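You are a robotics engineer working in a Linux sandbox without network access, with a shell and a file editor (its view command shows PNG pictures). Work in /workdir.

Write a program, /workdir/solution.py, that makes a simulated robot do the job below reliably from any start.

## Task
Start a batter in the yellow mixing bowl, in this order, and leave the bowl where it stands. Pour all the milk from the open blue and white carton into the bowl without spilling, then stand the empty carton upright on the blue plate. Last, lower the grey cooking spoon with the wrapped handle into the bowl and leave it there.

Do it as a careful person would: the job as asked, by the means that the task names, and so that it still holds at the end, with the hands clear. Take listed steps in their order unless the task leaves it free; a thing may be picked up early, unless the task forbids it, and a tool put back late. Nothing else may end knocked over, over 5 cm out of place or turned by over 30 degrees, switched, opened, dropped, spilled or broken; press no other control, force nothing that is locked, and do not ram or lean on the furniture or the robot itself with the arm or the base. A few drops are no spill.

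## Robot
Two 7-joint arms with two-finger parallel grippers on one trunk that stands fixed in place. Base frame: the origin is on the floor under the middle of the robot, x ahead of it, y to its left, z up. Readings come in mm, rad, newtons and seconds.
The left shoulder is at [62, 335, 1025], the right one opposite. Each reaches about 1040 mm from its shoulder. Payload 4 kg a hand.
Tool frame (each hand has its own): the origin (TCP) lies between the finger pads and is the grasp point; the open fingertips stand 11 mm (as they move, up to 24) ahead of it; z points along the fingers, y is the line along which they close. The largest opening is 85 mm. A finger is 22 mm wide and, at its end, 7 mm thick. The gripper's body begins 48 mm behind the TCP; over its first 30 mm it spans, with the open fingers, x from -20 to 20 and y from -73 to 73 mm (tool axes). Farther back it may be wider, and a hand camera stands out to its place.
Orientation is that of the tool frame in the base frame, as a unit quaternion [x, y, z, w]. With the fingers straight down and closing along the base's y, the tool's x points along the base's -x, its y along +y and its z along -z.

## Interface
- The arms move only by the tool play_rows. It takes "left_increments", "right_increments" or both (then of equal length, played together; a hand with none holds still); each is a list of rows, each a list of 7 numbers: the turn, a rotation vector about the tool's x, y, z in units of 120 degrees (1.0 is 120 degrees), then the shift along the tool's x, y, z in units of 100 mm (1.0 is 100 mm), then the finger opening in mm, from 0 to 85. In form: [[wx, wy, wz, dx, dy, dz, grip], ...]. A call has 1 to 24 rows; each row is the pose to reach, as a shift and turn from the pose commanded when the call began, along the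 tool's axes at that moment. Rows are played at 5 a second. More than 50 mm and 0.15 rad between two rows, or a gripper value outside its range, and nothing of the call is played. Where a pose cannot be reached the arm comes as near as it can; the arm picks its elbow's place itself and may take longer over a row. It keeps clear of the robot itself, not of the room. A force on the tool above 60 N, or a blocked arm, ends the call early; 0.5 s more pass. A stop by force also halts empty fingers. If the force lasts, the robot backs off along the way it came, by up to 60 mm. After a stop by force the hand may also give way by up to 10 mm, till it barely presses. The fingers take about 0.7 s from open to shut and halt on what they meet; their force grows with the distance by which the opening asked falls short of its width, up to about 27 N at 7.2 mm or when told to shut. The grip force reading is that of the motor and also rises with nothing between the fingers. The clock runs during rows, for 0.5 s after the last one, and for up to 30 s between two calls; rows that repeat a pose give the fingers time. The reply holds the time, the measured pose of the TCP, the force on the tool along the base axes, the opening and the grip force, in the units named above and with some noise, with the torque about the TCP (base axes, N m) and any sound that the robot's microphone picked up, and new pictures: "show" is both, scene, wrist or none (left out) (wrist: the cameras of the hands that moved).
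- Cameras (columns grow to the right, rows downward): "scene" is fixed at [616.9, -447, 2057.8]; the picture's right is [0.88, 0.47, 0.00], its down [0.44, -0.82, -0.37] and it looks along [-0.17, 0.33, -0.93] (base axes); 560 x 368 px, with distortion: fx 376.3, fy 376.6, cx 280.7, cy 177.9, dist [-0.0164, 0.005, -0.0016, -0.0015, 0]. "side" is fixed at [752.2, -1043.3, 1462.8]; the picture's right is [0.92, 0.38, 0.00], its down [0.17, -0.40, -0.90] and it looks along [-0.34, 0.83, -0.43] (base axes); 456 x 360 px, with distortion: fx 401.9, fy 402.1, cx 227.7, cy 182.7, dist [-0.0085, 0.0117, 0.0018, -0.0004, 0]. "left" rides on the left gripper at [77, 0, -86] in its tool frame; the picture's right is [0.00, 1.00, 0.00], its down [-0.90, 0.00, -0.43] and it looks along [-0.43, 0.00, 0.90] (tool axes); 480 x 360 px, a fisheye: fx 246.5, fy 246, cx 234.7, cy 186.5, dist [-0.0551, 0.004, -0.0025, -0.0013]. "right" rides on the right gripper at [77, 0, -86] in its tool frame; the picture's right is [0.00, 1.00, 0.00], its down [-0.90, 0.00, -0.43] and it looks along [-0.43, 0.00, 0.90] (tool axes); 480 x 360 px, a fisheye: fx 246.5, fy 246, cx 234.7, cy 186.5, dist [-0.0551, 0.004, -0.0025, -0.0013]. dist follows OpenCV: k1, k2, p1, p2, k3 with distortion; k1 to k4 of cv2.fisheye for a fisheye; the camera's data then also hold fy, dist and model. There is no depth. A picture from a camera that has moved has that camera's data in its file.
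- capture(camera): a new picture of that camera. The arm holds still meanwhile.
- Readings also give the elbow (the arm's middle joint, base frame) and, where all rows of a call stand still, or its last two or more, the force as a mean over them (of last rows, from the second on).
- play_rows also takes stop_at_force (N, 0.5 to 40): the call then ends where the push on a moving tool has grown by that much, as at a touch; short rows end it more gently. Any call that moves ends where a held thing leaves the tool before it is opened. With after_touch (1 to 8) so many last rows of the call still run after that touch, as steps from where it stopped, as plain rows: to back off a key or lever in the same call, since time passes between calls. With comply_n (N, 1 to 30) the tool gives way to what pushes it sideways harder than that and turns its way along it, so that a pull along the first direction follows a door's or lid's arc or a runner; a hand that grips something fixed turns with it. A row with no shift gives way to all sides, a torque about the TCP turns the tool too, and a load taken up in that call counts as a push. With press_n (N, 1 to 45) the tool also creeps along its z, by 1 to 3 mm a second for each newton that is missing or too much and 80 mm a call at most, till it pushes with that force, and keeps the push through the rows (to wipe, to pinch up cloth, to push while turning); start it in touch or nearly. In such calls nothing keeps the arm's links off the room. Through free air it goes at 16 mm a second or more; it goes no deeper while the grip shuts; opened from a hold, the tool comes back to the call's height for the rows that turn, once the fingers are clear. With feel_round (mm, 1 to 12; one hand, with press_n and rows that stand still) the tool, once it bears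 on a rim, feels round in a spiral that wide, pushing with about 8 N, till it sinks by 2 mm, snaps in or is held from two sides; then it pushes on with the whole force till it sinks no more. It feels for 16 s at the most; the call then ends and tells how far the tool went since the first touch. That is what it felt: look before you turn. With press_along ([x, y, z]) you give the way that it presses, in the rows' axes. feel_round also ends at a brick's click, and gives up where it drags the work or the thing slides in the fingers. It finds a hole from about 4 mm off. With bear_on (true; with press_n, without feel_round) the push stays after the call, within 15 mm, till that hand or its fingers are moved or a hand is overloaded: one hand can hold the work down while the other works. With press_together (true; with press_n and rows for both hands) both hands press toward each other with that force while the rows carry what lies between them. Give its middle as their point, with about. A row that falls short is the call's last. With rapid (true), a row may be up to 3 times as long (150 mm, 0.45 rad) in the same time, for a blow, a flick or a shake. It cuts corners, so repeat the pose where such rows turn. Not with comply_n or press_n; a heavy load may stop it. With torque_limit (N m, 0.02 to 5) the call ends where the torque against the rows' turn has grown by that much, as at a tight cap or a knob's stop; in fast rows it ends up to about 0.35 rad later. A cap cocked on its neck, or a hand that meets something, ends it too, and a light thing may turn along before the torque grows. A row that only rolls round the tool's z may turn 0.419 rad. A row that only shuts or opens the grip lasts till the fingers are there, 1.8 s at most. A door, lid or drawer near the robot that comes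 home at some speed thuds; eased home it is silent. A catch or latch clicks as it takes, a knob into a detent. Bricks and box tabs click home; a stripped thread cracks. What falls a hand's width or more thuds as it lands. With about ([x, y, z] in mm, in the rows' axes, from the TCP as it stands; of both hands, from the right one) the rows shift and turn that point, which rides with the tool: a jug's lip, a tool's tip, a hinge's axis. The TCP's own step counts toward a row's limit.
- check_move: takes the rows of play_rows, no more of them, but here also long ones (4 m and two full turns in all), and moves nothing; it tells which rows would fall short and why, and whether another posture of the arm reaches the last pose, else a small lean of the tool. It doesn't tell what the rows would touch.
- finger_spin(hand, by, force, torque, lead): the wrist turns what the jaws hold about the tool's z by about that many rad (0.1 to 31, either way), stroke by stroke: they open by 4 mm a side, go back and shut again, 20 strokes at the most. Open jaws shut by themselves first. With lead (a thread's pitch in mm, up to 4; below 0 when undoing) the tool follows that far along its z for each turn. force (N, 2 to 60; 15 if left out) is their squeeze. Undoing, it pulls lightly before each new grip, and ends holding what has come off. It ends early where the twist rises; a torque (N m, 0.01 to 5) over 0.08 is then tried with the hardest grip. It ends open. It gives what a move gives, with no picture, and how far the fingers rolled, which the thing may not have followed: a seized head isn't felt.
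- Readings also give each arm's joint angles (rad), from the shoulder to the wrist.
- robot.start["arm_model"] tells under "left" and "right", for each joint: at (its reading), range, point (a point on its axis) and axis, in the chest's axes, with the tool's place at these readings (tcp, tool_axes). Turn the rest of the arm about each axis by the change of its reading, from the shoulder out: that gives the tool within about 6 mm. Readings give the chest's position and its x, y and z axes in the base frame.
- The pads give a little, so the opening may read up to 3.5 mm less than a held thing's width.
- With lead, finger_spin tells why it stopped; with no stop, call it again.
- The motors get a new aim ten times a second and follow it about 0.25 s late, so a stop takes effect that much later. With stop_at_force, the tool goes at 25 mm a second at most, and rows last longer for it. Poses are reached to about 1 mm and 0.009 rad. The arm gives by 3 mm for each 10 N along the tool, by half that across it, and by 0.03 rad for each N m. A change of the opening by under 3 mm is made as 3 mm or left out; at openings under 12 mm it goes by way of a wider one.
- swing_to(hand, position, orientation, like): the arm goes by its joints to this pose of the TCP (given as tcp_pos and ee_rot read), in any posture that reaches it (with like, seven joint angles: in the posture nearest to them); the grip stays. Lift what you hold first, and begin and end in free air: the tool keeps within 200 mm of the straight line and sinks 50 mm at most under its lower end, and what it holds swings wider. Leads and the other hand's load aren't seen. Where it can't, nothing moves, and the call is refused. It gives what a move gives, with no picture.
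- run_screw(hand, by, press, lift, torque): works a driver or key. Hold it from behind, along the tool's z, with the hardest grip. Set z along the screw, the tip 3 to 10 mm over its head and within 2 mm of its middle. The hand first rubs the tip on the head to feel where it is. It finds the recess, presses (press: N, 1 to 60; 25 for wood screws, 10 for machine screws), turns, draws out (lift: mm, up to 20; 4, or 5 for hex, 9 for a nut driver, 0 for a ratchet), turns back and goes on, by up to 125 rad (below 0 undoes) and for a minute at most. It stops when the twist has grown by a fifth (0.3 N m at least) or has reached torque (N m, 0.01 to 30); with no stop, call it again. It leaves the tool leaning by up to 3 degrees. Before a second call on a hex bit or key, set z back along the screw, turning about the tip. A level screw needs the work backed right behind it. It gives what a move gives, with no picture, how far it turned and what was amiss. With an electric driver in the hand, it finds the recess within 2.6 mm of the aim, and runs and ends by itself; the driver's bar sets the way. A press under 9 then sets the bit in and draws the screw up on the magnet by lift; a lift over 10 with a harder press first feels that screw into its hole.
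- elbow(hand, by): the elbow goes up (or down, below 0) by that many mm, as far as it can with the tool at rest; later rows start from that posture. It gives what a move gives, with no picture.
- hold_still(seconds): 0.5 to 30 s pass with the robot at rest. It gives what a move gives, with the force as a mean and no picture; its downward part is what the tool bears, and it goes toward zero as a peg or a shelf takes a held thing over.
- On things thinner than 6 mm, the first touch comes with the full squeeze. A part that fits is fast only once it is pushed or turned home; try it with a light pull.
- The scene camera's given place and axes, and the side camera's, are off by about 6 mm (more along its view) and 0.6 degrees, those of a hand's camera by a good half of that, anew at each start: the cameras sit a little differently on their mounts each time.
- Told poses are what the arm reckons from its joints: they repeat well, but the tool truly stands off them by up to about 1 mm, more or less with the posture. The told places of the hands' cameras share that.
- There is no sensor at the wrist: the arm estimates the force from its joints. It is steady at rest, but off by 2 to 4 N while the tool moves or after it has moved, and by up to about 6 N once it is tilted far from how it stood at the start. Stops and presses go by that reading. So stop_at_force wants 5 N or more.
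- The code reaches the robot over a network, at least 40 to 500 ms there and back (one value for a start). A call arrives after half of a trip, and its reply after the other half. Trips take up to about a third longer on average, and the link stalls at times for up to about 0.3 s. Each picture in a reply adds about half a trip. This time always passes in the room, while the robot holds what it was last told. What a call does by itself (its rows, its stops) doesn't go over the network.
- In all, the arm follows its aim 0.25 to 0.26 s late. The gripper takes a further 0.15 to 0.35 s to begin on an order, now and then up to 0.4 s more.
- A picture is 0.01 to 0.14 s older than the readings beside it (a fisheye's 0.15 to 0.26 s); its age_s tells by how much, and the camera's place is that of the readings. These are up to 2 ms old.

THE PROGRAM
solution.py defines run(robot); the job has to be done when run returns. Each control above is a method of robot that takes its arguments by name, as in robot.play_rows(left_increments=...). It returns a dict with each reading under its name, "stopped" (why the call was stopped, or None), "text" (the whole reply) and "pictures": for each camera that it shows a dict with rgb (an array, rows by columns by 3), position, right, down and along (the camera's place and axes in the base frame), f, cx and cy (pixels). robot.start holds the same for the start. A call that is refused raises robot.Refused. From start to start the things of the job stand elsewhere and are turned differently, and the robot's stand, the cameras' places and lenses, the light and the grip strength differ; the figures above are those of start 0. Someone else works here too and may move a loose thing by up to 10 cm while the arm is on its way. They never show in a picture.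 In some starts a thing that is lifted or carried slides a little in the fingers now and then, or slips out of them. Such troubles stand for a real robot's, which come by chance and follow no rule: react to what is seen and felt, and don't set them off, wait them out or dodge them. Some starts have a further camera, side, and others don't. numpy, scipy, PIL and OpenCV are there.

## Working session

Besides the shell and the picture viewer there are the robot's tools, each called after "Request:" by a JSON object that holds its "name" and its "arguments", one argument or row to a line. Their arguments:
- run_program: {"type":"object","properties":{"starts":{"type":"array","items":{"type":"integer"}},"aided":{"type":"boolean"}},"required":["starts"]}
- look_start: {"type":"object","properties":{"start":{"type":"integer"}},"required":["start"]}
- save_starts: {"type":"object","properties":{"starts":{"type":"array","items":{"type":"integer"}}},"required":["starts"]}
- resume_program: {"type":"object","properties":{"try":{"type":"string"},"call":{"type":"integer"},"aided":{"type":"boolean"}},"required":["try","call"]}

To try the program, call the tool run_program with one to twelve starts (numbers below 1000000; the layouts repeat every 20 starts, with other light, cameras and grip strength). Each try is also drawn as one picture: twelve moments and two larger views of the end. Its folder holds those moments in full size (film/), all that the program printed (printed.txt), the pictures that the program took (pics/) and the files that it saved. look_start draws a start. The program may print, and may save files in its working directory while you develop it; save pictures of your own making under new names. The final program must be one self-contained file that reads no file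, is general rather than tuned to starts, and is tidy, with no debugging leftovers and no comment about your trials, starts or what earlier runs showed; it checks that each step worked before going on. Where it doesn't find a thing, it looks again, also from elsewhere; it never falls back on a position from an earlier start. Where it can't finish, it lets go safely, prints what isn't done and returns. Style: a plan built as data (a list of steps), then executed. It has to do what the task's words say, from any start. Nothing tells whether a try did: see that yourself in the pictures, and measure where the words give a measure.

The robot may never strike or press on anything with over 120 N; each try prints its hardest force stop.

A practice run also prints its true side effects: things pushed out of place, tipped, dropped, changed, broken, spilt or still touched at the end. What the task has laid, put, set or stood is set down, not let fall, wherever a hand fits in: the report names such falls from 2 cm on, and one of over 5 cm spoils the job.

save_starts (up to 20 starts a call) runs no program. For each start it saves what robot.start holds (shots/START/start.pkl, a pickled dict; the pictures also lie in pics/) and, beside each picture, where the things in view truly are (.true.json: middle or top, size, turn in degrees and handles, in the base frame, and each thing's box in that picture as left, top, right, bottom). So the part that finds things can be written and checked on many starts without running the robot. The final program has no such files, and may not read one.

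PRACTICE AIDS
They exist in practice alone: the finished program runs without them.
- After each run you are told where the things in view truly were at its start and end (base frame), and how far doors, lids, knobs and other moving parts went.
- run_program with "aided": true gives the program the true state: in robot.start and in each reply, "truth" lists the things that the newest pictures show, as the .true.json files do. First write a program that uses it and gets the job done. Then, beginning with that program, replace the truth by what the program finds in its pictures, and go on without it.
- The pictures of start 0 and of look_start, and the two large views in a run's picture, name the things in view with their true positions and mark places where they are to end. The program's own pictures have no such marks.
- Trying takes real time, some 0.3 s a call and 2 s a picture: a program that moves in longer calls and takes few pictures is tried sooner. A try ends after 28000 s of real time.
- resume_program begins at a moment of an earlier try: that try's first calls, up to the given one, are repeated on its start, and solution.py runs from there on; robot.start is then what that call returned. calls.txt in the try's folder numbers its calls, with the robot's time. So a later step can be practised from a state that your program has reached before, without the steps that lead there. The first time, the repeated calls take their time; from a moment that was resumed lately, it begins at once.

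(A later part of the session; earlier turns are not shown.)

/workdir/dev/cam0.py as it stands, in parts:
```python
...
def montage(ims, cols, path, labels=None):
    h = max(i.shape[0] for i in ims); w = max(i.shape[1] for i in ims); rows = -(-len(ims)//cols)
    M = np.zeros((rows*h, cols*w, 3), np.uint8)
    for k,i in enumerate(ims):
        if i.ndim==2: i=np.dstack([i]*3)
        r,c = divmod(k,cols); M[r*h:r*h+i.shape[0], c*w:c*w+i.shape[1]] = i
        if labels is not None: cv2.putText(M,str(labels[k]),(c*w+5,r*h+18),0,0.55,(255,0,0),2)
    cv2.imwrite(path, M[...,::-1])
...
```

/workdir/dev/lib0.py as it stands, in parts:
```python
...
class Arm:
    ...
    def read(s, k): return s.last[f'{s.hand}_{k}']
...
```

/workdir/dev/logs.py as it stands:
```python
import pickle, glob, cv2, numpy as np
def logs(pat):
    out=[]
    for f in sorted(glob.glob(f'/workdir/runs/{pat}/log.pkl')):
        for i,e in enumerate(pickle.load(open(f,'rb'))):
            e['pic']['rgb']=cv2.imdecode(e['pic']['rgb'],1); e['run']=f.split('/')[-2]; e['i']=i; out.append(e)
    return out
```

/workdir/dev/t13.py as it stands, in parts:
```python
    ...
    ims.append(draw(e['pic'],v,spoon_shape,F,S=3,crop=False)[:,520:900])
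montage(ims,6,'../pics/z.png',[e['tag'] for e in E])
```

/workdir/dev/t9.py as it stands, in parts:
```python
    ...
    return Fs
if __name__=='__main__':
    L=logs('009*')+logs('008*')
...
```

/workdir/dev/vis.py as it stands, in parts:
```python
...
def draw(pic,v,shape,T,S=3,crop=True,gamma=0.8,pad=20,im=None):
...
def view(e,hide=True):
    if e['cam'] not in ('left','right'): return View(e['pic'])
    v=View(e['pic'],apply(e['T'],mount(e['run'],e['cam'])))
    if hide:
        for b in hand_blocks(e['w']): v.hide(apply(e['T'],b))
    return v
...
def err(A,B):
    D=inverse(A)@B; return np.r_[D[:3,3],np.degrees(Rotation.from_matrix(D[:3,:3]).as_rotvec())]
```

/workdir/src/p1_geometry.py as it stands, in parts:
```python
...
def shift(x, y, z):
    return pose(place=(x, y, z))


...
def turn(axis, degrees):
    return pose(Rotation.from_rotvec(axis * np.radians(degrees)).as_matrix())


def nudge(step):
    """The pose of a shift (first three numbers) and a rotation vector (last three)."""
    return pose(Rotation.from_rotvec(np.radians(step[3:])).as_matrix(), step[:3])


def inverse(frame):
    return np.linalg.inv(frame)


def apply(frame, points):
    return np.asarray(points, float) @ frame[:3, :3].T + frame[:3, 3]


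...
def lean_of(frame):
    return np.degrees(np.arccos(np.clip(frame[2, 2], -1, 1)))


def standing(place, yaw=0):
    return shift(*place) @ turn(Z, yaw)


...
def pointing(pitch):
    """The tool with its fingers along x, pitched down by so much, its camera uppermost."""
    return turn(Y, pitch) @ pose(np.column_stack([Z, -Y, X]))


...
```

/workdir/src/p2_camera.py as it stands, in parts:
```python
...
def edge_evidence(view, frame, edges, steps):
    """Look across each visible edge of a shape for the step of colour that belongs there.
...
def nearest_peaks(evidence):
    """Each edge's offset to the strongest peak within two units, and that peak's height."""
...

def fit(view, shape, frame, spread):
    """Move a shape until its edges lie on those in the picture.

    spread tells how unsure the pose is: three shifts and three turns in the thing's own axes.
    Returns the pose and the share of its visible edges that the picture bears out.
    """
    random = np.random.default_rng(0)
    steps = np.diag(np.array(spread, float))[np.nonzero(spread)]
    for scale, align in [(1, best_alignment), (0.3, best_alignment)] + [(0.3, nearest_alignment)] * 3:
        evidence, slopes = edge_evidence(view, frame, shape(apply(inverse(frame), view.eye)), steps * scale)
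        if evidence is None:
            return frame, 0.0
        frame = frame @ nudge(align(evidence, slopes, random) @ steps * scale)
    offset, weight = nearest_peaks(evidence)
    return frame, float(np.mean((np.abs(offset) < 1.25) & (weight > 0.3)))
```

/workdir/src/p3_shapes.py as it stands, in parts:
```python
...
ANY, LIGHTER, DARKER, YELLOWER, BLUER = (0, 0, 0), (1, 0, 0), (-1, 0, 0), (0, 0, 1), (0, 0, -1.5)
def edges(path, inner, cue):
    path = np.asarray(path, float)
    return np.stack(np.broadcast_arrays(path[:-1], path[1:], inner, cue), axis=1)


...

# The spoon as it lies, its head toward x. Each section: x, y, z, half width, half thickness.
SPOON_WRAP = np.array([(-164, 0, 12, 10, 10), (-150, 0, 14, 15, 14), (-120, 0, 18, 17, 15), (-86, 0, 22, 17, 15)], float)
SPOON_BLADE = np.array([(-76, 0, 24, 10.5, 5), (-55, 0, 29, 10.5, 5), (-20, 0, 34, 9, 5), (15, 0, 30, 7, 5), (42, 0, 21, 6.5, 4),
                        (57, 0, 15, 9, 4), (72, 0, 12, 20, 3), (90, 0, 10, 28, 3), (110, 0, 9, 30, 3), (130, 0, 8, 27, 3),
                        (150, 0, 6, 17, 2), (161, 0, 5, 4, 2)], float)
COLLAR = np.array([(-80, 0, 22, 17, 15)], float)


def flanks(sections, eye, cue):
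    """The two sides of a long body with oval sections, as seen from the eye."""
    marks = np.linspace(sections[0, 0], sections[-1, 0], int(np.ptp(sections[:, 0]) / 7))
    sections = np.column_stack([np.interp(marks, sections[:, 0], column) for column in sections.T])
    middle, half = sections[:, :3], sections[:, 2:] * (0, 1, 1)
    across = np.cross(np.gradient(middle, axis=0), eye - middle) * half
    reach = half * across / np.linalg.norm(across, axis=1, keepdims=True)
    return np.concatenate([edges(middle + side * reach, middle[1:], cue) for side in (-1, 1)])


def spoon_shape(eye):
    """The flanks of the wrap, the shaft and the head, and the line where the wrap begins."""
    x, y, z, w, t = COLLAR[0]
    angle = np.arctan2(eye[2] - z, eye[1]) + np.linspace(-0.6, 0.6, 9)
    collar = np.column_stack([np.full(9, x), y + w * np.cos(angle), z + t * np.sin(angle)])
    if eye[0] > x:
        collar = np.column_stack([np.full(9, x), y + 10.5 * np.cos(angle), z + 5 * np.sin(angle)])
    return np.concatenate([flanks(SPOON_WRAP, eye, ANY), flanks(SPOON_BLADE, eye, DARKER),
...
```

View /workdir/pics/z.png

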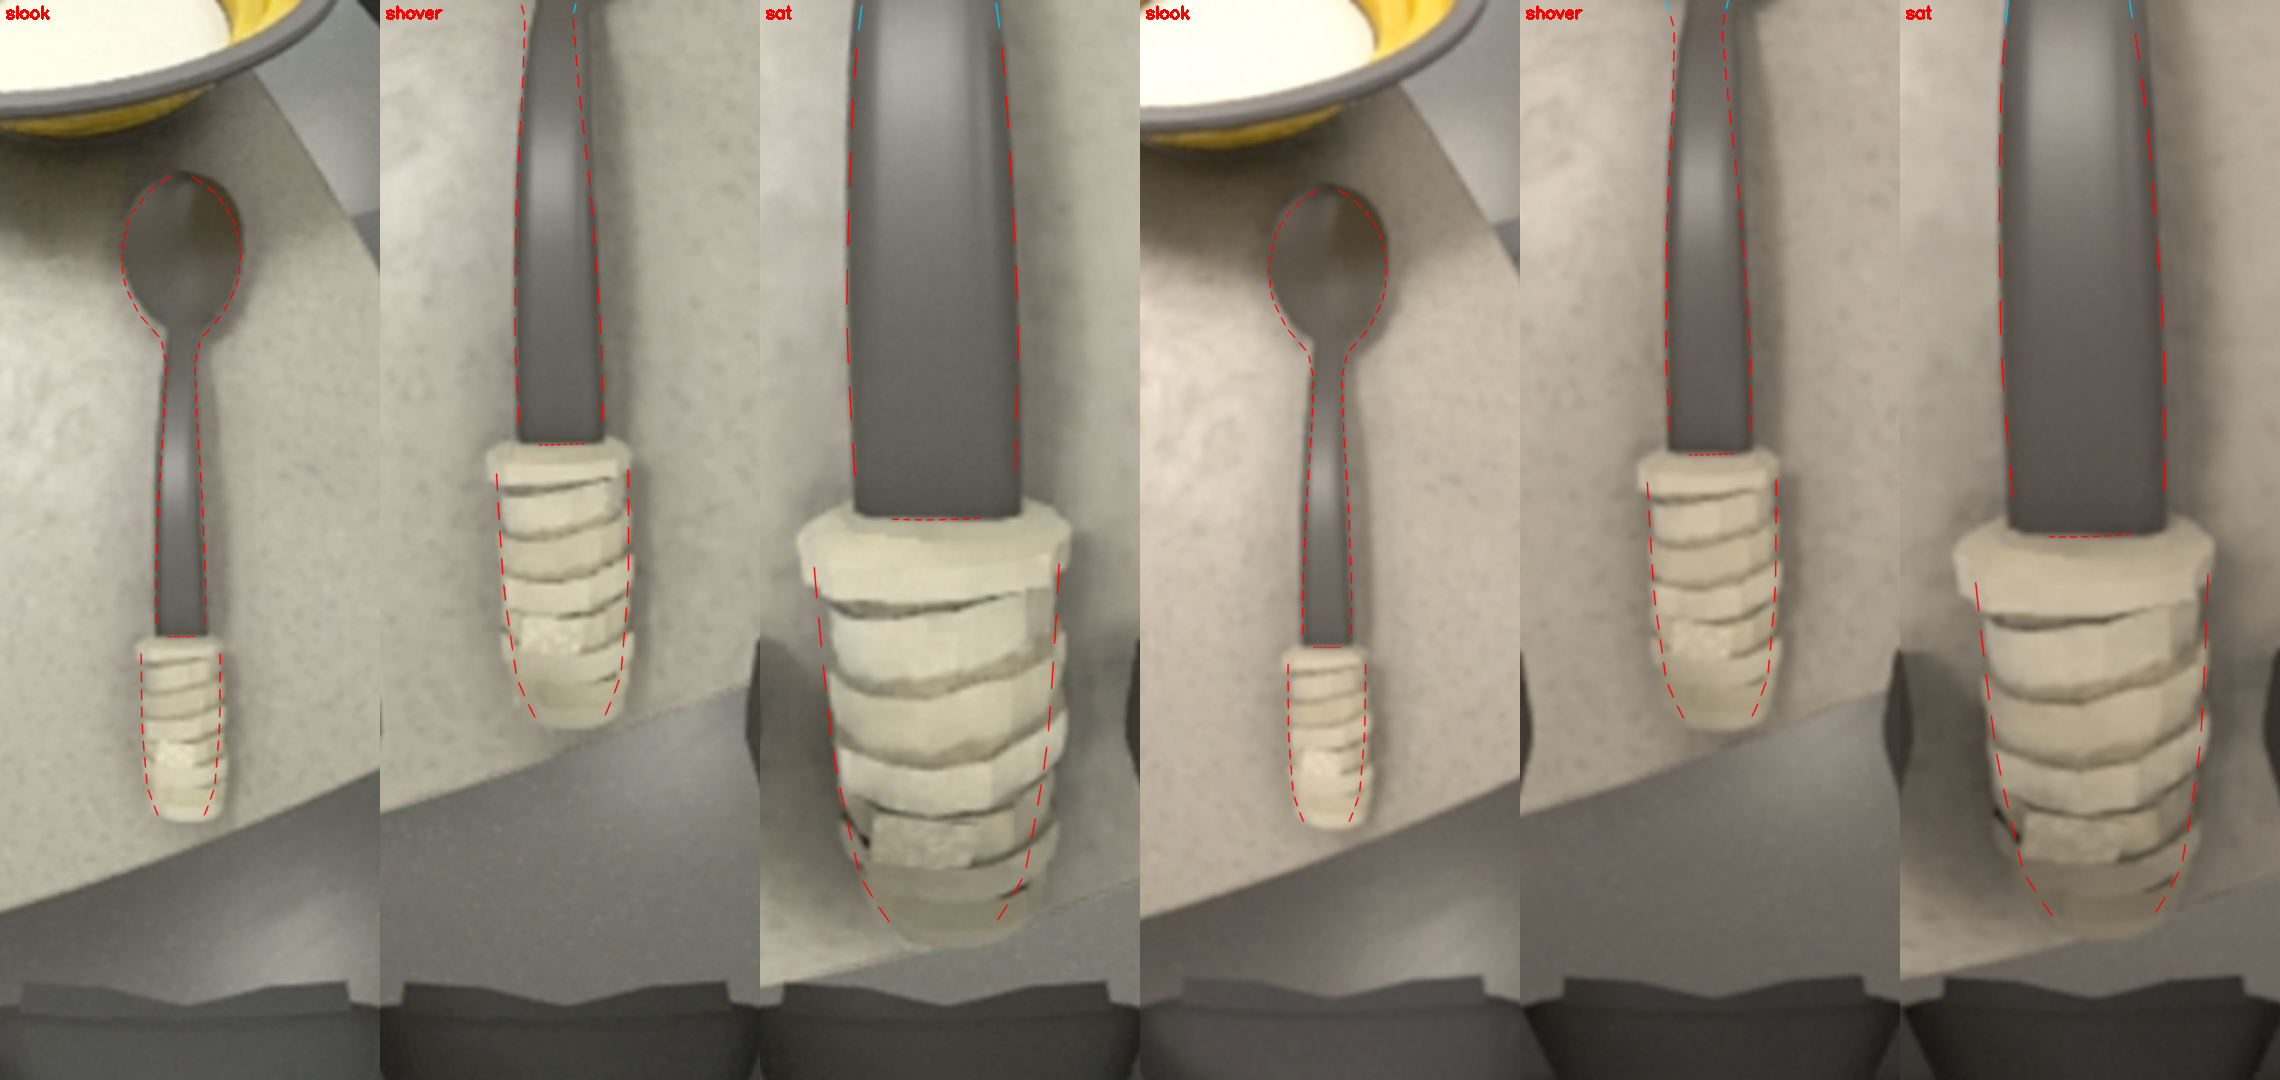

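```bash
cd /workdir/dev; cat > t14.py <<'E'
import vis
from vis import *
L=logs('009*')
try: L+=logs('01[0-3]*')
except Exception as x: print(x)
for e in L:
    if 'spoon' in e['truth'] and e['cam']!='right': t=e['truth']['spoon']; print(e['run'],e['tag'],e['cam'],t['centre'],t['yaw'],t['tilt'])
E
python t14.py | awk '{print}' | grep -v "tilt[0-9]\| bowl \|plate\|poured\|placed" | head -120
```

```text
009_start0 observer left [538.0, 258.0, 868.0] -112.0 8
009_start0 slook left [538.0, 258.0, 868.0] -112.0 8
009_start0 shover left [538.0, 258.0, 868.0] -112.0 8
009_start0 snear left [538.0, 258.0, 868.0] -112.0 8
009_start0 sat left [538.0, 258.0, 868.0] -112.0 8
009_start0 sgrip left [538.0, 259.0, 868.0] -112.0 8
009_start0 slift15 left [554.0, 300.0, 882.0] -112.0 8
009_start0 slift150 left [514.0, 300.0, 1032.0] -112.0 8
009_start0 sover left [486.0, 91.0, 1066.0] -90.0 17
009_start0 sin left [489.0, 71.0, 993.0] -90.0 31
009_start0 sseat left [487.0, 51.0, 938.0] -90.0 24
009_start0 sopen left [487.0, 52.0, 935.0] -90.0 28
009_start0 sup left [487.0, 52.0, 935.0] -90.0 28
009_start0 send left [487.0, 52.0, 935.0] -90.0 28
009_start0 send scene [487.0, 52.0, 935.0] -90.0 28
009_start1 observer left [588.0, 208.0, 868.0] -112.0 8
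009_start1 slook left [588.0, 208.0, 868.0] -112.0 8
009_start1 shover left [588.0, 208.0, 868.0] -112.0 8
009_start1 snear left [588.0, 208.0, 868.0] -112.0 8
009_start1 sat left [588.0, 208.0, 868.0] -112.0 8
009_start1 sgrip left [588.0, 208.0, 868.0] -112.0 8
009_start1 slift15 left [605.0, 250.0, 883.0] -112.0 8
009_start1 slift150 left [565.0, 250.0, 1033.0] -112.0 8
009_start1 sover left [538.0, 40.0, 1070.0] -90.0 16
009_start1 sin left [538.0, 19.0, 994.0] -90.0 30
009_start1 sseat left [538.0, 0.0, 938.0] -90.0 24
009_start1 sopen left [537.0, 2.0, 935.0] -91.0 28
009_start1 sup left [537.0, 2.0, 935.0] -91.0 28
009_start1 send left [537.0, 2.0, 935.0] -91.0 28
009_start1 send scene [537.0, 2.0, 935.0] -91.0 28
009_start3 observer left [588.0, 258.0, 868.0] -112.0 8
009_start3 slook left [588.0, 258.0, 868.0] -112.0 8
009_start3 shover left [588.0, 258.0, 868.0] -112.0 8
009_start3 snear left [588.0, 258.0, 868.0] -112.0 8
009_start3 sat left [588.0, 258.0, 868.0] -112.0 8
009_start3 sgrip left [588.0, 258.0, 868.0] -112.0 8
009_start3 slift15 left [606.0, 299.0, 884.0] -112.0 8
009_start3 slift150 left [564.0, 299.0, 1034.0] -112.0 8
009_start3 sover left [538.0, 90.0, 1067.0] -90.0 16
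009_start3 sin left [538.0, 68.0, 995.0] -90.0 30
009_start3 sseat left [538.0, 49.0, 939.0] -90.0 23
009_start3 sopen left [538.0, 50.0, 937.0] -90.0 26
009_start3 sup left [538.0, 49.0, 940.0] -90.0 24
009_start3 send left [538.0, 50.0, 935.0] -90.0 27
009_start3 send scene [538.0, 49.0, 938.0] -90.0 25
009_start4 observer left [638.0, 208.0, 868.0] -112.0 8
009_start4 lost scene [638.0, 208.0, 868.0] -112.0 8
009_start4 slook left [638.0, 208.0, 868.0] -112.0 8
009_start4 shover left [638.0, 208.0, 868.0] -112.0 8
009_start4 snear left [638.0, 208.0, 868.0] -112.0 8
009_start4 sat left [638.0, 208.0, 868.0] -112.0 8
009_start4 sgrip left [638.0, 208.0, 868.0] -112.0 8
009_start4 slift15 left [653.0, 251.0, 875.0] -113.0 7
009_start4 slift150 left [626.0, 295.0, 862.0] -106.0 10
009_start4 slost left [627.0, 295.0, 862.0] -106.0 11
009_start4 slost scene [627.0, 295.0, 862.0] -106.0 11
009_start4 slook left [627.0, 295.0, 862.0] -106.0 11
009_start4 shover left [627.0, 295.0, 862.0] -106.0 11
009_start4 snear left [627.0, 295.0, 862.0] -106.0 11
009_start4 sat left [627.0, 295.0, 862.0] -106.0 11
009_start4 sgrip left [627.0, 295.0, 862.0] -106.0 11
009_start4 slift15 left [640.0, 338.0, 877.0] -106.0 10
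009_start4 slift150 left [599.0, 337.0, 1027.0] -106.0 11
009_start4 sover left [590.0, 42.0, 1060.0] -90.0 15
009_start4 sin left [589.0, 21.0, 991.0] -89.0 28
009_start4 sseat left [590.0, 1.0, 939.0] -89.0 21
009_start4 sopen left [592.0, 2.0, 937.0] -88.0 21
009_start4 sup left [592.0, 2.0, 937.0] -88.0 21
009_start4 send left [592.0, 2.0, 937.0] -88.0 21
009_start4 send scene [592.0, 2.0, 937.0] -88.0 21
```

```bash
cd /workdir/dev; cat > t14.py <<'E'
import vis
from vis import *
L=logs('009*')
def spose(e):
    t=e['truth']['spoon']; pitch=0 if t['tilt']<12 else np.degrees(np.arccos(np.cos(np.radians(t['tilt']))/np.cos(np.radians(5))))
    return standing(t['centre'],t['yaw'])@turn(Y,pitch)@up(-18)
if __name__=='__main__':
    E=[e for e in L if e['cam']=='left' and e['tag'] in('slook','shover','snear','sat','send') and (e['tag']=='send' or e['truth']['spoon']['centre'][2]==868)]
    items=[(view(e),spose(e),(2,2,0,0,0,1) if e['tag']!='send' else (2,2,2,0,1.5,1)) for e in E]
    for it in range(4):
        Fs=[fit(v,spoon_shape,T,s) for v,T,s in items]
        R=np.array([err(T,F) for (v,T,s),(F,q) in zip(items,Fs)]); rest=np.array([e['tag']!='send' for e in E])
        print('q',np.mean([q for _,q in Fs]),R[rest].mean(0),R[rest].std(0))
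        bias=R[rest].mean(0)
        Gs=[F@nudge(-bias) for F,q in Fs]
        def score():
            tot=0
            for (v,T,s),G in zip(items,Gs):
                ev,_=edge_evidence(v,G,spoon_shape(apply(inverse(G),v.eye)),np.eye(6)[:1]*.01)
                tot+=gaussian_filter1d(ev,1.5+(it==0),axis=1)[:,ev.shape[1]//2].mean()
            return tot
        pars=[(vis.COLLAR,0,0)]+[(A,i,j) for A in (vis.SPOON_WRAP,vis.SPOON_BLADE) for i in range(len(A)) for j in ((1,3) if it<2 else (1,3,2))]
        for A,i,j in pars:
            x=A[i,j]; ds=[0,-.5,.5,-1,1,-2,2]; sc=[]
            for d in ds: A[i,j]=x+d; sc.append(score()-0.002*abs(d))
            A[i,j]=x+ds[int(np.argmax(sc))]
    print(vis.COLLAR,vis.SPOON_WRAP,vis.SPOON_BLADE,sep='\n')
    Fs=[fit(v,spoon_shape,T,s) for v,T,s in items]
    for e,(v,T,s),(F,q) in zip(E,items,Fs): print(e['run'],e['tag'],err(T,F),round(q,2))
    ims=[draw(e['pic'],v,spoon_shape,F,S=5) for e,(v,T,s),(F,q) in zip(E,items,Fs) if e['tag']=='send']
    montage(ims,2,'../pics/z.png')
E
time python t14.py
```

```text
q 0.6640668745184801 [1.2 2.  0.  0.  0.  1.1] [0.5 1.1 0.  0.  0.  0.8]
q 0.8047809924547613 [ 0.2 -0.6  0.   0.   0.  -0.2] [0.5 0.8 0.  0.  0.  0.4]
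q 0.8490123190823422 [ 0.2 -0.   0.   0.   0.   0. ] [0.5 0.7 0.  0.  0.  0.2]
q 0.872811753460309 [0.2 0.  0.  0.  0.  0.1] [0.5 0.7 0.  0.  0.  0.2]
[[-79.   0.  22.  17.  15.]]
[[-164.    -3.    12.5   12.    10. ]
 [-150.    -2.    14.    17.    14. ]
 [-120.    -1.    19.    18.    15. ]
 [ -86.     0.    24.    15.5   15. ]]
[[-76.    0.5  24.   11.5   5. ]
 [-55.    1.   28.   10.5   5. ]
 [-20.    1.5  32.5  10.    5. ]
 [ 15.    1.5  30.    9.    5. ]
 [ 42.    0.5  20.5   8.    4. ]
 [ 57.   -2.   16.    8.5   4. ]
 [ 72.   -2.   12.   17.    3. ]
 [ 90.   -0.5  10.   26.    3. ]
 [110.    0.    9.   31.    3. ]
 [130.   -2.    8.5  29.    3. ]
 [150.   -6.    5.5  19.5   2. ]
 [161.   -4.    5.    6.    2. ]]
009_start0 slook [1. 2. 0. 0. 0. 0.] 0.89
009_start0 shover [ 0.9  0.9  0.   0.   0.  -0. ] 0.92
009_start0 snear [ 0.8  0.5  0.   0.   0.  -0. ] 0.92
009_start0 sat [0.3 0.1 0.  0.  0.  0.1] 0.85
009_start0 send [ 8.6  6.8 -5.7  0.  -4.5 -1.1] 0.76
009_start1 slook [-0.5 -1.5  0.   0.   0.  -0.6] 0.91
009_start1 shover [ 0.  -0.7  0.   0.   0.  -0.1] 0.91
009_start1 snear [ 0.  -0.5  0.   0.   0.   0. ] 0.93
009_start1 sat [ 0.2 -0.8  0.   0.   0.   0.1] 0.91
009_start1 send [10.5  4.4 -6.8  0.  -4.6 -1.1] 0.78
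009_start3 slook [-0.6  0.4  0.   0.   0.   0. ] 0.87
009_start3 shover [-0.7 -0.3  0.   0.   0.   0. ] 0.94
009_start3 snear [0.3 0.2 0.  0.  0.  0.1] 0.94
009_start3 sat [-0.3 -0.   0.   0.   0.   0.3] 0.91
009_start3 send [ 8.8  8.8 -2.8  0.  -6.2 -0.4] 0.64
009_start4 slook [ 0.8  0.5  0.   0.   0.  -0.1] 0.89
009_start4 shover [ 0.4 -0.1  0.   0.   0.   0. ] 0.94
009_start4 snear [0.2 0.1 0.  0.  0.  0.1] 0.9
009_start4 sat [0.3 0.  0.  0.  0.  0.1] 0.89
009_start4 send [ 3.8  2.6 -1.8  0.  -1.5  0.5] 0.84
real	0m44.663s
user	0m45.793s
sys	0m0.798s
```

View /workdir/pics/z.png

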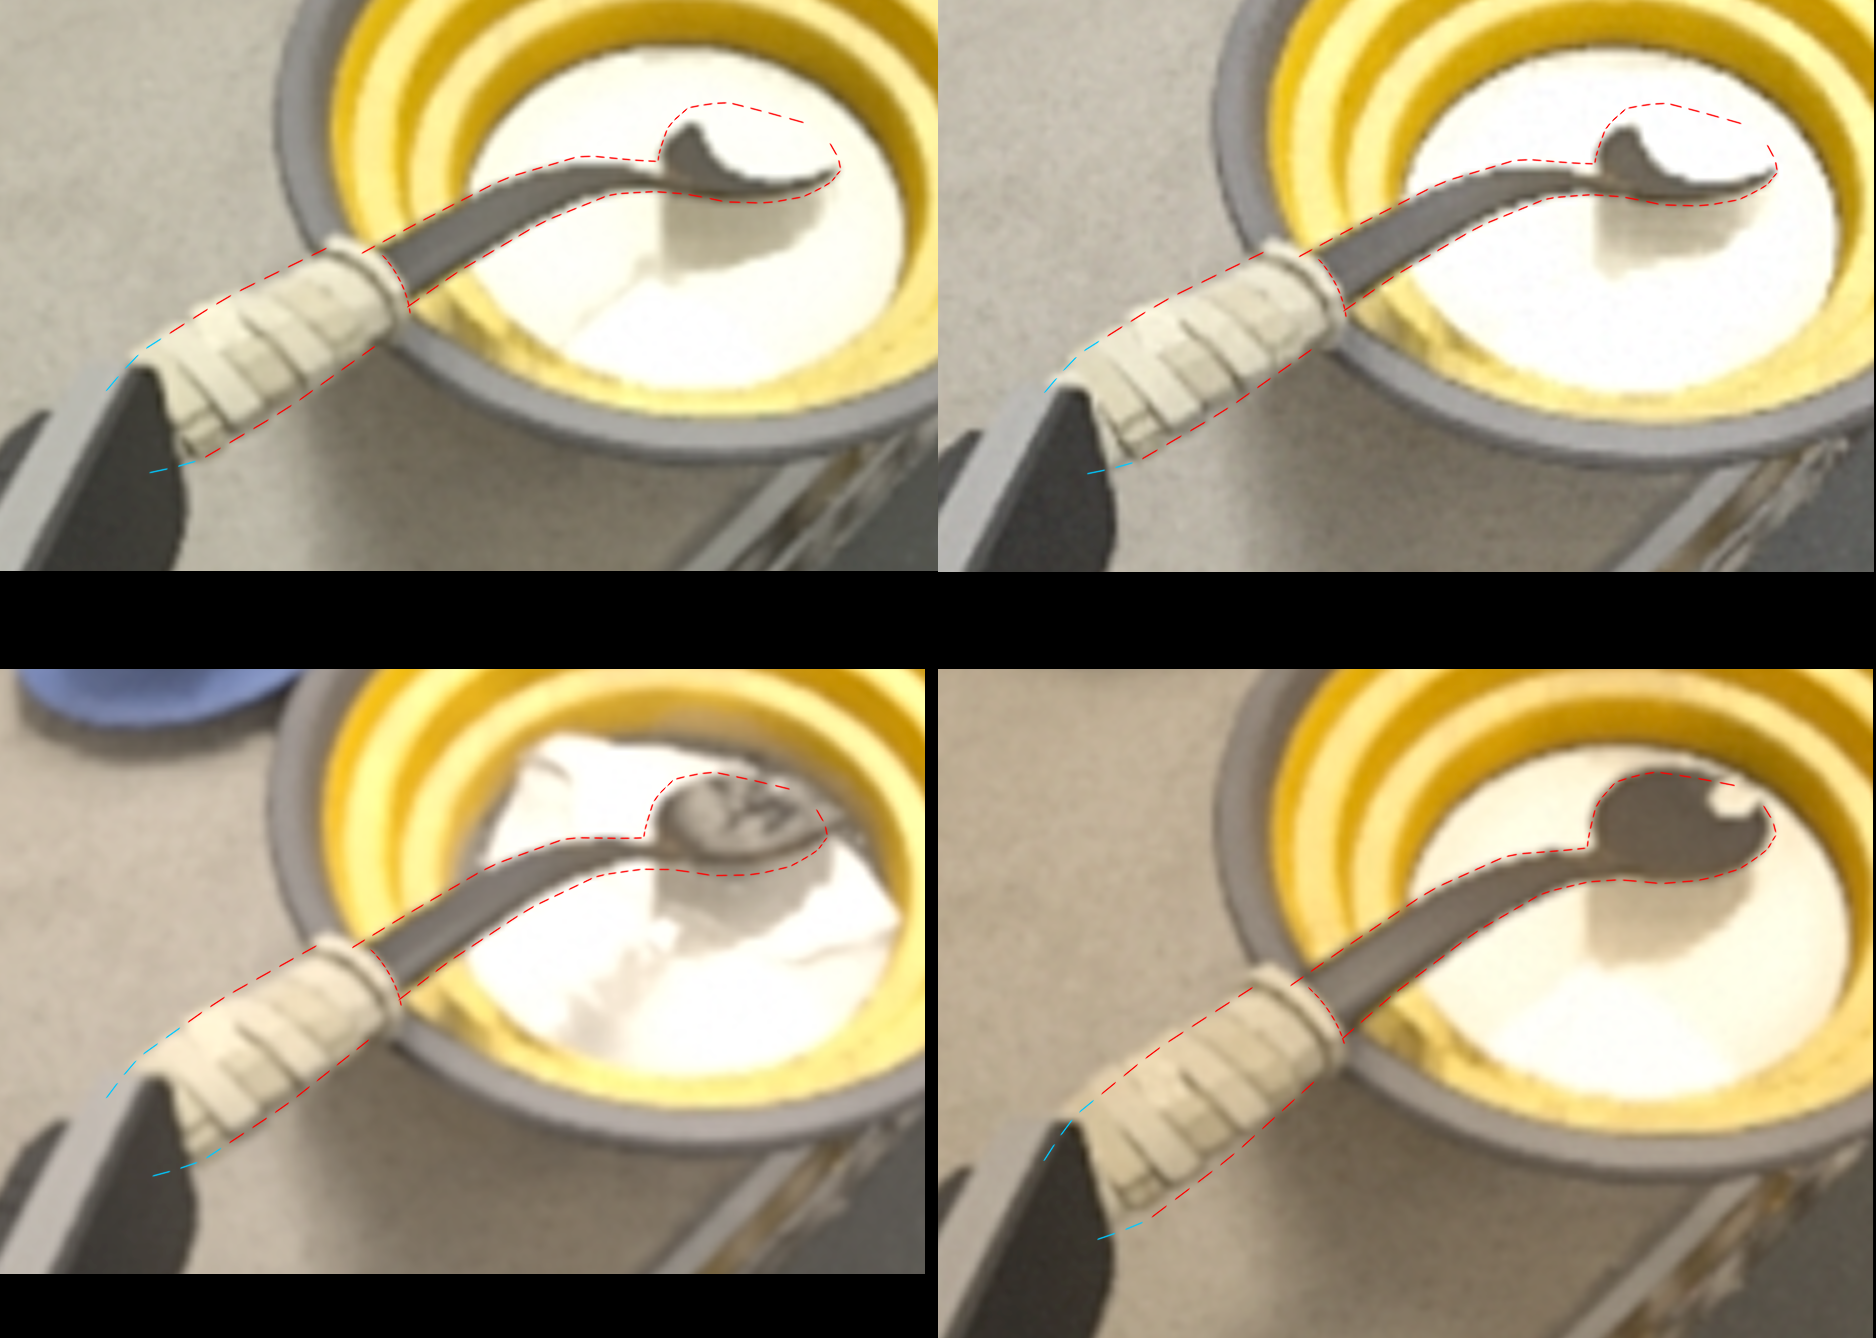

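```bash
cd /workdir; python - <<'E'
s=open('src/p3_shapes.py').read()
a=s.index('# The spoon as it lies')
s=s[:a]+'''# The spoon as it lies, its head toward x. Each section: x, y, z, half width, half thickness.
SPOON_WRAP = np.array([(-164, -3, 12, 12, 10), (-150, -2, 14, 17, 14), (-120, -1, 19, 18, 15), (-86, 0, 24, 16, 15)])
SPOON_BLADE = np.array([(-76, 0.5, 24, 11.3, 5), (-55, 1, 28, 10.7, 5), (-20, 1.5, 32.5, 10, 5), (15, 1.5, 30, 9, 5),
                        (42, 0.5, 21, 8, 4), (57, -1.5, 16, 8.5, 4), (72, -1.5, 12, 17, 3), (90, -1, 10, 26, 3),
                        (110, -1, 9, 31, 3), (130, -2, 8, 29, 3), (150, -4, 6, 19, 2), (161, -4, 5, 6, 2)])


def flanks(sections, eye, cue):
    """The two sides of a long body with oval sections, as seen from the eye."""
    marks = np.linspace(sections[0, 0], sections[-1, 0], int(np.ptp(sections[:, 0]) / 7))
    sections = np.column_stack([np.interp(marks, sections[:, 0], column) for column in sections.T])
    middle, half = sections[:, :3], sections[:, 2:] * (0, 1, 1)
    across = np.cross(np.gradient(middle, axis=0), eye - middle) * half
    reach = half * across / np.linalg.norm(across, axis=1, keepdims=True)
    return np.concatenate([edges(middle + side * reach, middle[1:], cue) for side in (-1, 1)])


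def spoon_shape(eye):
    """The flanks of the wrap, the shaft and the head, and the line where the wrap begins."""
    angle = np.arctan2(eye[2] - 22, eye[1]) + np.linspace(-0.6, 0.6, 9)
    wide, thick = (10.5, 5) if eye[0] > -79 else (17, 15)
    collar = np.column_stack([np.full(9, -79), wide * np.cos(angle), 22 + thick * np.sin(angle)])
    return np.concatenate([flanks(SPOON_WRAP, eye, ANY), flanks(SPOON_BLADE, eye, DARKER),
                           edges(collar, collar[1:] - X, LIGHTER)])
'''
open('src/p3_shapes.py','w').write(s)
s=open('src/p2_camera.py').read()
a=s.index('def fit(')
s=s[:a]+'''def fit(view, shape, frame, spread, pivot=(0, 0, 0)):
    """Move a shape until its edges lie on those in the picture.

    spread tells how unsure the pose is: three shifts, and three turns about the pivot, all in
    the thing's own axes. Returns the pose and the share of its edges that the picture bears out.
    """
    random = np.random.default_rng(0)
    steps = np.diag(np.array(spread, float))[np.nonzero(spread)]
    centred = frame @ shift(*pivot)
    for scale, align in [(1, best_alignment), (0.3, best_alignment)] + [(0.3, nearest_alignment)] * 3:
        parts = shape(apply(inverse(centred), view.eye) + pivot)
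        parts[:, :3] -= pivot
        evidence, slopes = edge_evidence(view, centred, parts, steps * scale)
        if evidence is None:
            return frame, 0.0
        centred = centred @ nudge(align(evidence, slopes, random) @ steps * scale)
    offset, weight = nearest_peaks(evidence)
    return centred @ inverse(shift(*pivot)), float(np.mean((np.abs(offset) < 1.25) & (weight > 0.3)))
'''
open('src/p2_camera.py','w').write(s)
E
cd dev; cat > t15.py <<'E'
from vis import *
L=logs('009*')+logs('008_start4')
G=up(105)@pointing(10); Gs=shift(-115,0,24)@pointing(80)
ims=[];lab=[]
for e in L:
    if e['cam']=='left' and e['tag'] in('sgrip','slift15','slift150','sover','sin','sseat'):
        v=view(e); T=e['T']@inverse(Gs); F,q=fit(v,spoon_shape,T,(4,1,3,0,3,1),(-115,0,24))
        t=e['truth']['spoon']; c=apply(inverse(T),t['centre']); d=err(T@shift(-115,0,24),F@shift(-115,0,24))
        print(e['run'],e['tag'],d,round(q,2),'centre fit',apply(inverse(T)@F,(0,0,18)),'true',c,'w',e['w'])
    if e['cam']=='right' and e['tag'] in('gripped','lift15','lift40','lift85','lift140','over','tilt55','tilt100','tilt130','tilt160','back','overplate','lowplate','down') and 'carton' in e['truth']:
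        v=view(e); T=e['T']@inverse(G); F,q=fit(v,carton_shape,T,(4,1,7,0,4,0),(0,0,105))
        t=e['truth']['carton']; c=apply(inverse(T),t['centre']); d=err(T@up(105),F@up(105))
        print(e['run'],e['tag'],d,round(q,2),'centre fit',apply(inverse(T)@F,(0,0,98.3)),'true',c,'tilt',round(lean_of(F),1),t['tilt'],'w',e['w'])
        if e['run']=='009_start4': ims.append(draw(e['pic'],v,carton_shape,F,S=1,crop=False)); lab.append(e['tag'])
montage(ims,4,'../pics/z.png',lab)
E
time python t15.py
```

```text
009_start0 gripped [2.3 1.1 0.4 0.  1.2 0. ] 0.62 centre fit [ 2.1  1.1 98.7] true [ 2.6  2.  99.2] tilt 1.4 0 w 72.1
009_start0 lift15 [ 2.3  0.8  0.5 -0.   1.4  0. ] 0.55 centre fit [ 2.1  0.8 98.8] true [ 2.   1.8 98.8] tilt 1.5 0 w 72.1
009_start0 lift40 [ 1.8  0.9  0.4  0.   1.7 -0. ] 0.67 centre fit [ 1.6  0.9 98.8] true [ 2.9  2.2 98.4] tilt 1.6 0 w 72.1
009_start0 lift85 [3.1 1.1 0.6 0.  0.6 0. ] 0.58 centre fit [ 3.1  1.1 98.9] true [ 2.7  2.6 98.9] tilt 0.9 1 w 72.1
009_start0 lift140 [ 2.5  0.9  0.5  0.   1.3 -0. ] 0.58 centre fit [ 2.3  0.9 98.8] true [ 2.1  2.2 98.8] tilt 1.6 1 w 72.1
009_start0 over [ 2.4  0.9  0.4 -0.   1.4  0. ] 0.6 centre fit [ 2.2  0.9 98.7] true [ 3.5  2.2 99.6] tilt 1.5 0 w 72.1
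009_start0 tilt55 [ 1.6  1.2  0.4  0.   1.7 -0. ] 0.62 centre fit [ 1.4  1.2 98.7] true [ 2.8  1.8 99.2] tilt 54.7 54 w 72.1
009_start0 tilt100 [ 2.4  0.9  0.6 -0.   1.4  0. ] 0.47 centre fit [ 2.3  0.9 98.9] true [ 4.   2.6 98.8] tilt 100.1 100 w 72.1
009_start0 tilt130 [ 2.9  0.9  0.7  0.   1.2 -0. ] 0.48 centre fit [ 2.7  0.9 99. ] true [ 3.   2.6 98.8] tilt 129.7 129 w 72.1
009_start0 tilt160 [ 5.2  1.   0.7 -0.  -2.  -0. ] 0.44 centre fit [ 5.4  1.  99. ] true [ 3.9  2.8 99.2] tilt 160.1 160 w 72.1
009_start0 back [3.5 1.1 0.6 0.  0.7 0. ] 0.62 centre fit [ 3.4  1.1 98.9] true [ 3.5  2.4 99.5] tilt 0.7 0 w 72.1
009_start0 overplate [ 3.2  0.8  0.6 -0.   0.8 -0. ] 0.61 centre fit [ 3.1  0.8 98.9] true [ 3.5  2.8 99.3] tilt 0.7 0 w 72.1
009_start0 lowplate [ 1.7  1.2  0.3  0.   1.9 -0. ] 0.7 centre fit [ 1.5  1.2 98.6] true [  2.7   1.9 100.2] tilt 1.9 0 w 72.1
009_start0 down [2.3 1.2 0.4 0.  1.4 0. ] 0.6 centre fit [ 2.1  1.2 98.7] true [ 3.2  1.8 99.2] tilt 1.4 0 w 72.1
009_start0 sgrip [-0.   0.2 -1.6  0.   0.7  0.2] 0.89 centre fit [-0.1  0.7 15. ] true [-0.9  0.6 16.9] w 36.0
009_start0 slift15 [-0.   0.7 -0.5 -0.   1.3 -0.1] 0.94 centre fit [-0.2  0.5 14.8] true [-0.4 -0.5 17.2] w 36.0
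009_start0 slift150 [ 0.2  0.5 -0.4  0.   1.4 -0.2] 0.97 centre fit [-0.   0.1 14.7] true [ 0.2 -0.2 16.7] w 36.0
009_start0 sover [ 0.2  0.5 -0.3 -0.   1.6 -0.2] 0.97 centre fit [-0.   0.1 14.6] true [-0.7 -0.5 16.4] w 36.0
009_start0 sin [-6.3  0.1 -3.1  0.  -1.  -0.2] 0.95 centre fit [-6.2 -0.2 16.9] true [ 0.  -0.3 15.6] w 35.7
009_start0 sseat [ 0.1  0.3 -0.5 -0.   1.8 -0.2] 0.91 centre fit [-0.1 -0.1 13.9] true [-0.9 -1.  16.2] w 35.7
009_start1 gripped [ 0.8  0.2 -1.5 -0.   0.1  0. ] 0.74 centre fit [ 0.8  0.2 96.8] true [-0.2  0.2 98.2] tilt 0.3 0 w 73.6
009_start1 lift15 [ 0.5  0.2 -1.6 -0.   0.1 -0. ] 0.77 centre fit [ 0.5  0.2 96.7] true [-0.2  0.3 97.7] tilt 0.2 0 w 73.9
009_start1 lift40 [ 0.2  0.4 -1.6 -0.   0.4  0. ] 0.76 centre fit [ 0.1  0.4 96.7] true [ 0.3  0.1 97.4] tilt 0.4 0 w 73.9
009_start1 lift85 [ 0.6  0.2 -1.6 -0.   0.1 -0. ] 0.77 centre fit [ 0.6  0.2 96.7] true [-0.3 -0.  97.6] tilt 0.2 0 w 73.9
009_start1 lift140 [ 0.5  0.2 -1.5 -0.   0.1  0. ] 0.77 centre fit [ 0.5  0.2 96.8] true [-0.4  0.1 97.6] tilt 0.3 0 w 73.9
009_start1 over [ 1.   0.1 -1.6  0.  -0.1  0. ] 0.76 centre fit [ 1.   0.1 96.7] true [ 0.  -0.3 97.7] tilt 0.4 0 w 73.9
009_start1 tilt55 [ 0.2  0.4 -1.6 -0.   0.3 -0. ] 0.7 centre fit [ 0.2  0.4 96.7] true [ 0.2 -0.5 98.2] tilt 54.8 55 w 73.9
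009_start1 tilt100 [ 0.7  0.  -1.4  0.   0.1 -0. ] 0.72 centre fit [ 0.7  0.  96.9] true [ 0.3 -0.7 97. ] tilt 100.4 101 w 73.9
009_start1 tilt130 [ 1.2  0.1 -1.6  0.   0.1  0. ] 0.7 centre fit [ 1.2  0.1 96.7] true [ 0.2 -0.2 96.1] tilt 129.5 130 w 73.6
009_start1 tilt160 [ 1.   0.  -1.9  0.   0.4 -0. ] 0.7 centre fit [ 0.9  0.  96.4] true [ 0.5 -0.8 96.1] tilt 160.2 160 w 73.6
009_start1 back [ 3.   0.1 -1.3  0.  -1.  -0. ] 0.67 centre fit [ 3.1  0.1 97. ] true [ 0.6 -1.1 97.7] tilt 1.3 1 w 73.6
009_start1 overplate [ 1.2  0.1 -1.7  0.   0.2 -0. ] 0.73 centre fit [ 1.2  0.1 96.6] true [-0.2 -0.9 98. ] tilt 0.4 1 w 73.6
009_start1 lowplate [ 1.4  0.2 -1.8  0.   0.1 -0. ] 0.77 centre fit [ 1.3  0.2 96.5] true [ 0.4 -0.3 97.1] tilt 0.1 0 w 73.6
009_start1 down [ 1.   0.1 -1.7 -0.   0.3  0. ] 0.79 centre fit [ 1.   0.1 96.6] true [ 0.5 -0.7 98.1] tilt 0.1 0 w 73.6
009_start1 sgrip [-0.   0.2 -0.4 -0.   1.3  0.2] 0.89 centre fit [-0.2  0.6 14.9] true [ 0.4 -0.  17.6] w 36.1
009_start1 slift15 [ 0.   0.2 -0.4  0.   1.2  0.1] 0.97 centre fit [-0.1  0.5 15.2] true [-0.3  0.1 18.1] w 36.1
009_start1 slift150 [ 0.4  0.1 -0.3 -0.   1.   0. ] 0.97 centre fit [ 0.3  0.1 15.7] true [ 0.3  0.3 17.3] w 36.1
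009_start1 sover [ 0.1  0.2 -0.1  0.   1.4 -0.1] 0.97 centre fit [-0.1  0.  15. ] true [ 0.6 -0.1 17.5] w 36.1
009_start1 sin [ 0.2  0.2 -0.6  0.   1.1 -0.1] 0.94 centre fit [ 0.   0.1 15.2] true [ 0.3  0.2 17.3] w 36.1
009_start1 sseat [ 0.2  0.  -0.3 -0.   1.4 -0.1] 0.94 centre fit [ 0.  -0.1 14.9] true [ 0.4  0.1 17.4] w 36.1
009_start3 gripped [ 1.4  0.  -0.2 -0.  -0.8  0. ] 0.87 centre fit [ 1.5  0.  98.1] true [-0.3 -0.9 99. ] tilt 0.8 0 w 73.8
009_start3 lift15 [ 1.2 -0.1  0.1 -0.  -0.9 -0. ] 0.85 centre fit [ 1.3 -0.1 98.4] true [-0.3 -0.6 98.6] tilt 0.5 0 w 73.8
009_start3 lift40 [ 0.8 -0.  -0.1  0.  -0.6 -0. ] 0.89 centre fit [ 0.9 -0.  98.2] true [ 0.1  0.3 99. ] tilt 0.4 0 w 73.8
009_start3 lift85 [ 1.2  0.1 -0.1  0.  -0.8 -0. ] 0.85 centre fit [ 1.3  0.1 98.2] true [-0.6  0.3 98.6] tilt 0.8 0 w 73.8
009_start3 lift140 [ 1.5  0.1 -0.2  0.  -0.9 -0. ] 0.85 centre fit [ 1.6  0.1 98.1] true [-0.4 -0.3 98.1] tilt 0.9 0 w 73.8
009_start3 over [ 1.2 -0.1 -0.2  0.  -0.6  0. ] 0.91 centre fit [ 1.3 -0.1 98.1] true [ 0.2 -0.4 98.1] tilt 0.6 0 w 73.8
009_start3 tilt55 [ 0.5  0.1 -0.2 -0.  -0.1  0. ] 0.83 centre fit [ 0.5  0.1 98.1] true [-0.1 -0.2 98.2] tilt 54.7 55 w 73.8
009_start3 tilt100 [ 0.3 -0.1 -0.3  0.   0.1 -0. ] 0.87 centre fit [ 0.3 -0.1 98. ] true [-0.5  0.2 97.7] tilt 99.8 100 w 73.8
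009_start3 tilt130 [ 1.8 -0.  -0.4  0.  -0.5 -0. ] 0.85 centre fit [ 1.8 -0.  97.9] true [ 0.5 -0.2 98.8] tilt 130.0 130 w 73.5
009_start3 tilt160 [-0.1 -0.2 -0.2 -0.   0.5  0. ] 0.84 centre fit [-0.2 -0.2 98.1] true [ 0.1  0.1 98.4] tilt 159.7 160 w 73.5
009_start3 back [ 1.8 -0.1 -0.2 -0.  -0.6 -0. ] 0.91 centre fit [ 1.9 -0.1 98.1] true [ 0.7 -0.4 98.3] tilt 0.7 0 w 73.5
009_start3 overplate [ 2.1 -0.1 -0.2  0.  -0.8 -0. ] 0.91 centre fit [ 2.2 -0.1 98.1] true [ 0.5 -1.  98.6] tilt 0.8 0 w 73.5
009_start3 lowplate [ 1.6 -0.3 -0.3  0.  -0.5 -0. ] 0.91 centre fit [ 1.7 -0.3 98. ] true [ 0.5  0.3 97.9] tilt 0.4 0 w 73.5
009_start3 down [ 1.8 -0.2 -0.4 -0.  -0.5  0. ] 0.91 centre fit [ 1.9 -0.2 97.9] true [-0.3  0.1 98.8] tilt 0.7 0 w 73.5
009_start3 sgrip [ 0.4  0.8 -1.5 -0.   0.1 -0.1] 0.84 centre fit [ 0.4  0.7 16.3] true [ 0.7 -0.1 17.9] w 36.0
009_start3 slift15 [ 0.7  0.7 -1.  -0.   0.3 -0.1] 0.97 centre fit [ 0.6  0.5 16.5] true [ 0.   0.1 18.4] w 36.0
009_start3 slift150 [ 0.7  0.5 -0.9 -0.   0.3  0.1] 0.97 centre fit [ 0.7  0.6 16.5] true [ 0.6  0.8 18.7] w 36.0
009_start3 sover [ 0.8  0.7 -0.5  0.   0.4 -0.1] 0.97 centre fit [ 0.8  0.5 16.6] true [ 0.6 -0.5 18.1] w 36.0
009_start3 sin [-5.8  0.4 -3.6  0.  -2.3 -0.1] 0.95 centre fit [-5.7  0.3 19.1] true [ 1.1 -0.3 18.2] w 36.0
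009_start3 sseat [ 0.6  0.6 -0.4 -0.   0.4 -0.1] 0.89 centre fit [ 0.5  0.4 16.8] true [ 0.7  0.1 18.4] w 36.0
009_start4 gripped [ 1.8  0.3 -1.   0.  -1.4 -0. ] 0.68 centre fit [ 2.   0.3 97.3] true [-0.5 -0.3 97.9] tilt 1.5 0 w 73.6
009_start4 lift15 [ -0.9   0.  -16.4  -0.   -0.2  -0. ] 0.75 centre fit [-0.9  0.  81.9] true [-4.1 -0.2 82.6] tilt 0.4 1 w 69.7
009_start4 gripped [ 0.5  0.6  0.2  0.  -0.8  0. ] 0.69 centre fit [ 0.6  0.6 98.5] true [-0.6  0.1 98.2] tilt 1.0 0 w 73.6
009_start4 lift15 [-1.5  0.5 -3.4 -0.   6.6 -0. ] 0.91 centre fit [-2.3  0.5 94.9] true [-3.6 -0.8 95.5] tilt 6.5 7 w 70.4
009_start4 lift40 [-1.4  0.5 -3.5  0.   6.6 -0. ] 0.91 centre fit [-2.1  0.5 94.8] true [-3.3 -0.6 94.6] tilt 6.6 7 w 70.4
009_start4 lift85 [-1.6  0.6 -3.6 -0.   6.7 -0. ] 0.91 centre fit [-2.4  0.6 94.8] true [-3.6 -1.2 95. ] tilt 6.4 7 w 70.4
009_start4 lift140 [-1.7  0.6 -3.6 -0.   6.8 -0. ] 0.94 centre fit [-2.4  0.6 94.7] true [-4.3 -0.5 94.6] tilt 6.5 7 w 70.4
009_start4 over [-1.2  0.4 -3.3  0.   6.4  0. ] 0.94 centre fit [-1.9  0.4 95.1] true [-4.1 -0.6 94.9] tilt 6.6 7 w 70.4
009_start4 tilt55 [-2.   0.1 -3.3 -0.   7.   0. ] 0.91 centre fit [-2.9  0.1 95. ] true [-4.5 -0.8 94.7] tilt 55.1 56 w 70.4
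009_start4 tilt100 [-0.5  0.1 -3.2 -0.   5.2  0. ] 0.64 centre fit [-1.1  0.1 95.1] true [-3.4 -0.3 95. ] tilt 100.2 100 w 70.4
009_start4 tilt130 [ 0.2  0.  -3.3 -0.   4.9  0. ] 0.63 centre fit [-0.4  0.  95. ] true [-3.8  0.1 94.7] tilt 129.6 130 w 70.4
009_start4 tilt160 [-0.6 -0.1 -3.7  0.   5.3  0. ] 0.67 centre fit [-1.2 -0.1 94.7] true [-3.3  0.5 95.5] tilt 159.4 159 w 70.4
009_start4 back [-1.1  0.3 -3.3  0.   6.5 -0. ] 0.94 centre fit [-1.8  0.3 95.1] true [-3.7 -0.4 95.4] tilt 6.4 7 w 70.4
009_start4 overplate [-1.5  0.2 -3.5  0.   6.8  0. ] 0.94 centre fit [-2.3  0.2 94.9] true [-3.1 -0.7 95. ] tilt 6.9 8 w 70.4
009_start4 lowplate [-1.1  0.2 -3.4 -0.   6.6 -0. ] 0.94 centre fit [-1.9  0.2 94.9] true [-3.3 -1.1 94.6] tilt 6.4 7 w 70.4
009_start4 down [-1.2  0.1 -3.5  0.   6.6 -0. ] 0.94 centre fit [-2.   0.1 94.9] true [-3.  -0.9 95. ] tilt 6.3 7 w 70.4
009_start4 sgrip [ 0.2  0.1 -0.8 -0.   0.8  0.1] 0.91 centre fit [ 0.1  0.4 15.6] true [-0.2 -0.2 17. ] w 36.0
009_start4 slift15 [ 1.   0.1 -4.2  0.   2.8 -1.2] 0.94 centre fit [ 0.6 -2.3  8.3] true [-0.3 -2.   9.5] w 36.0
009_start4 slift150 [ 0.2  1.5 -3.8 -0.  -3.1 -1.7] 0.34 centre fit [ 0.3 -2.1 20.4] true [ -46.2   -9.6 -144.7] w 0.0
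009_start4 sgrip [ 0.6 -0.3 -7.7  0.   1.3  1.2] 0.83 centre fit [0.4 2.  7.7] true [-0.5  0.7 12.9] w 35.6
009_start4 slift15 [  0.2   0.1 -11.7  -0.   -1.6   0.8] 0.89 centre fit [0.3 1.6 9.5] true [ 0.2  0.4 12.2] w 35.6
009_start4 slift150 [  0.4   0.2 -11.5  -0.   -1.7   0.7] 0.92 centre fit [0.5 1.7 9.9] true [ 0.   0.2 11.8] w 35.6
009_start4 sover [ 1.1 -0.3 -7.   0.   1.8  1. ] 0.78 centre fit [0.8 1.7 7.4] true [ 0.7  0.3 12.3] w 35.6
009_start4 sin [ 0.8 -0.  -6.1  0.   2.4  0.9] 0.78 centre fit [0.5 1.9 7.1] true [ 0.5  1.  11.7] w 35.6
009_start4 sseat [ 0.4 -1.2 -5.6  0.   0.6  2. ] 0.68 centre fit [ 0.3  2.8 11.2] true [-0.2  1.6 15.8] w 35.6
008_start4 gripped [ 0.8  0.7  0.3  0.  -1.4  0. ] 0.72 centre fit [ 1.   0.7 98.6] true [-1.3  0.1 99.3] tilt 1.3 0 w 73.6
008_start4 lift140 [-0.2  0.5 -9.6  0.   1.1  0. ] 0.11 centre fit [-0.4  0.5 88.7] true [-2.1  0.8 26.2] tilt 1.4 5 w 70.7
real	0m7.614s
user	0m6.811s
sys	0m0.403s
```

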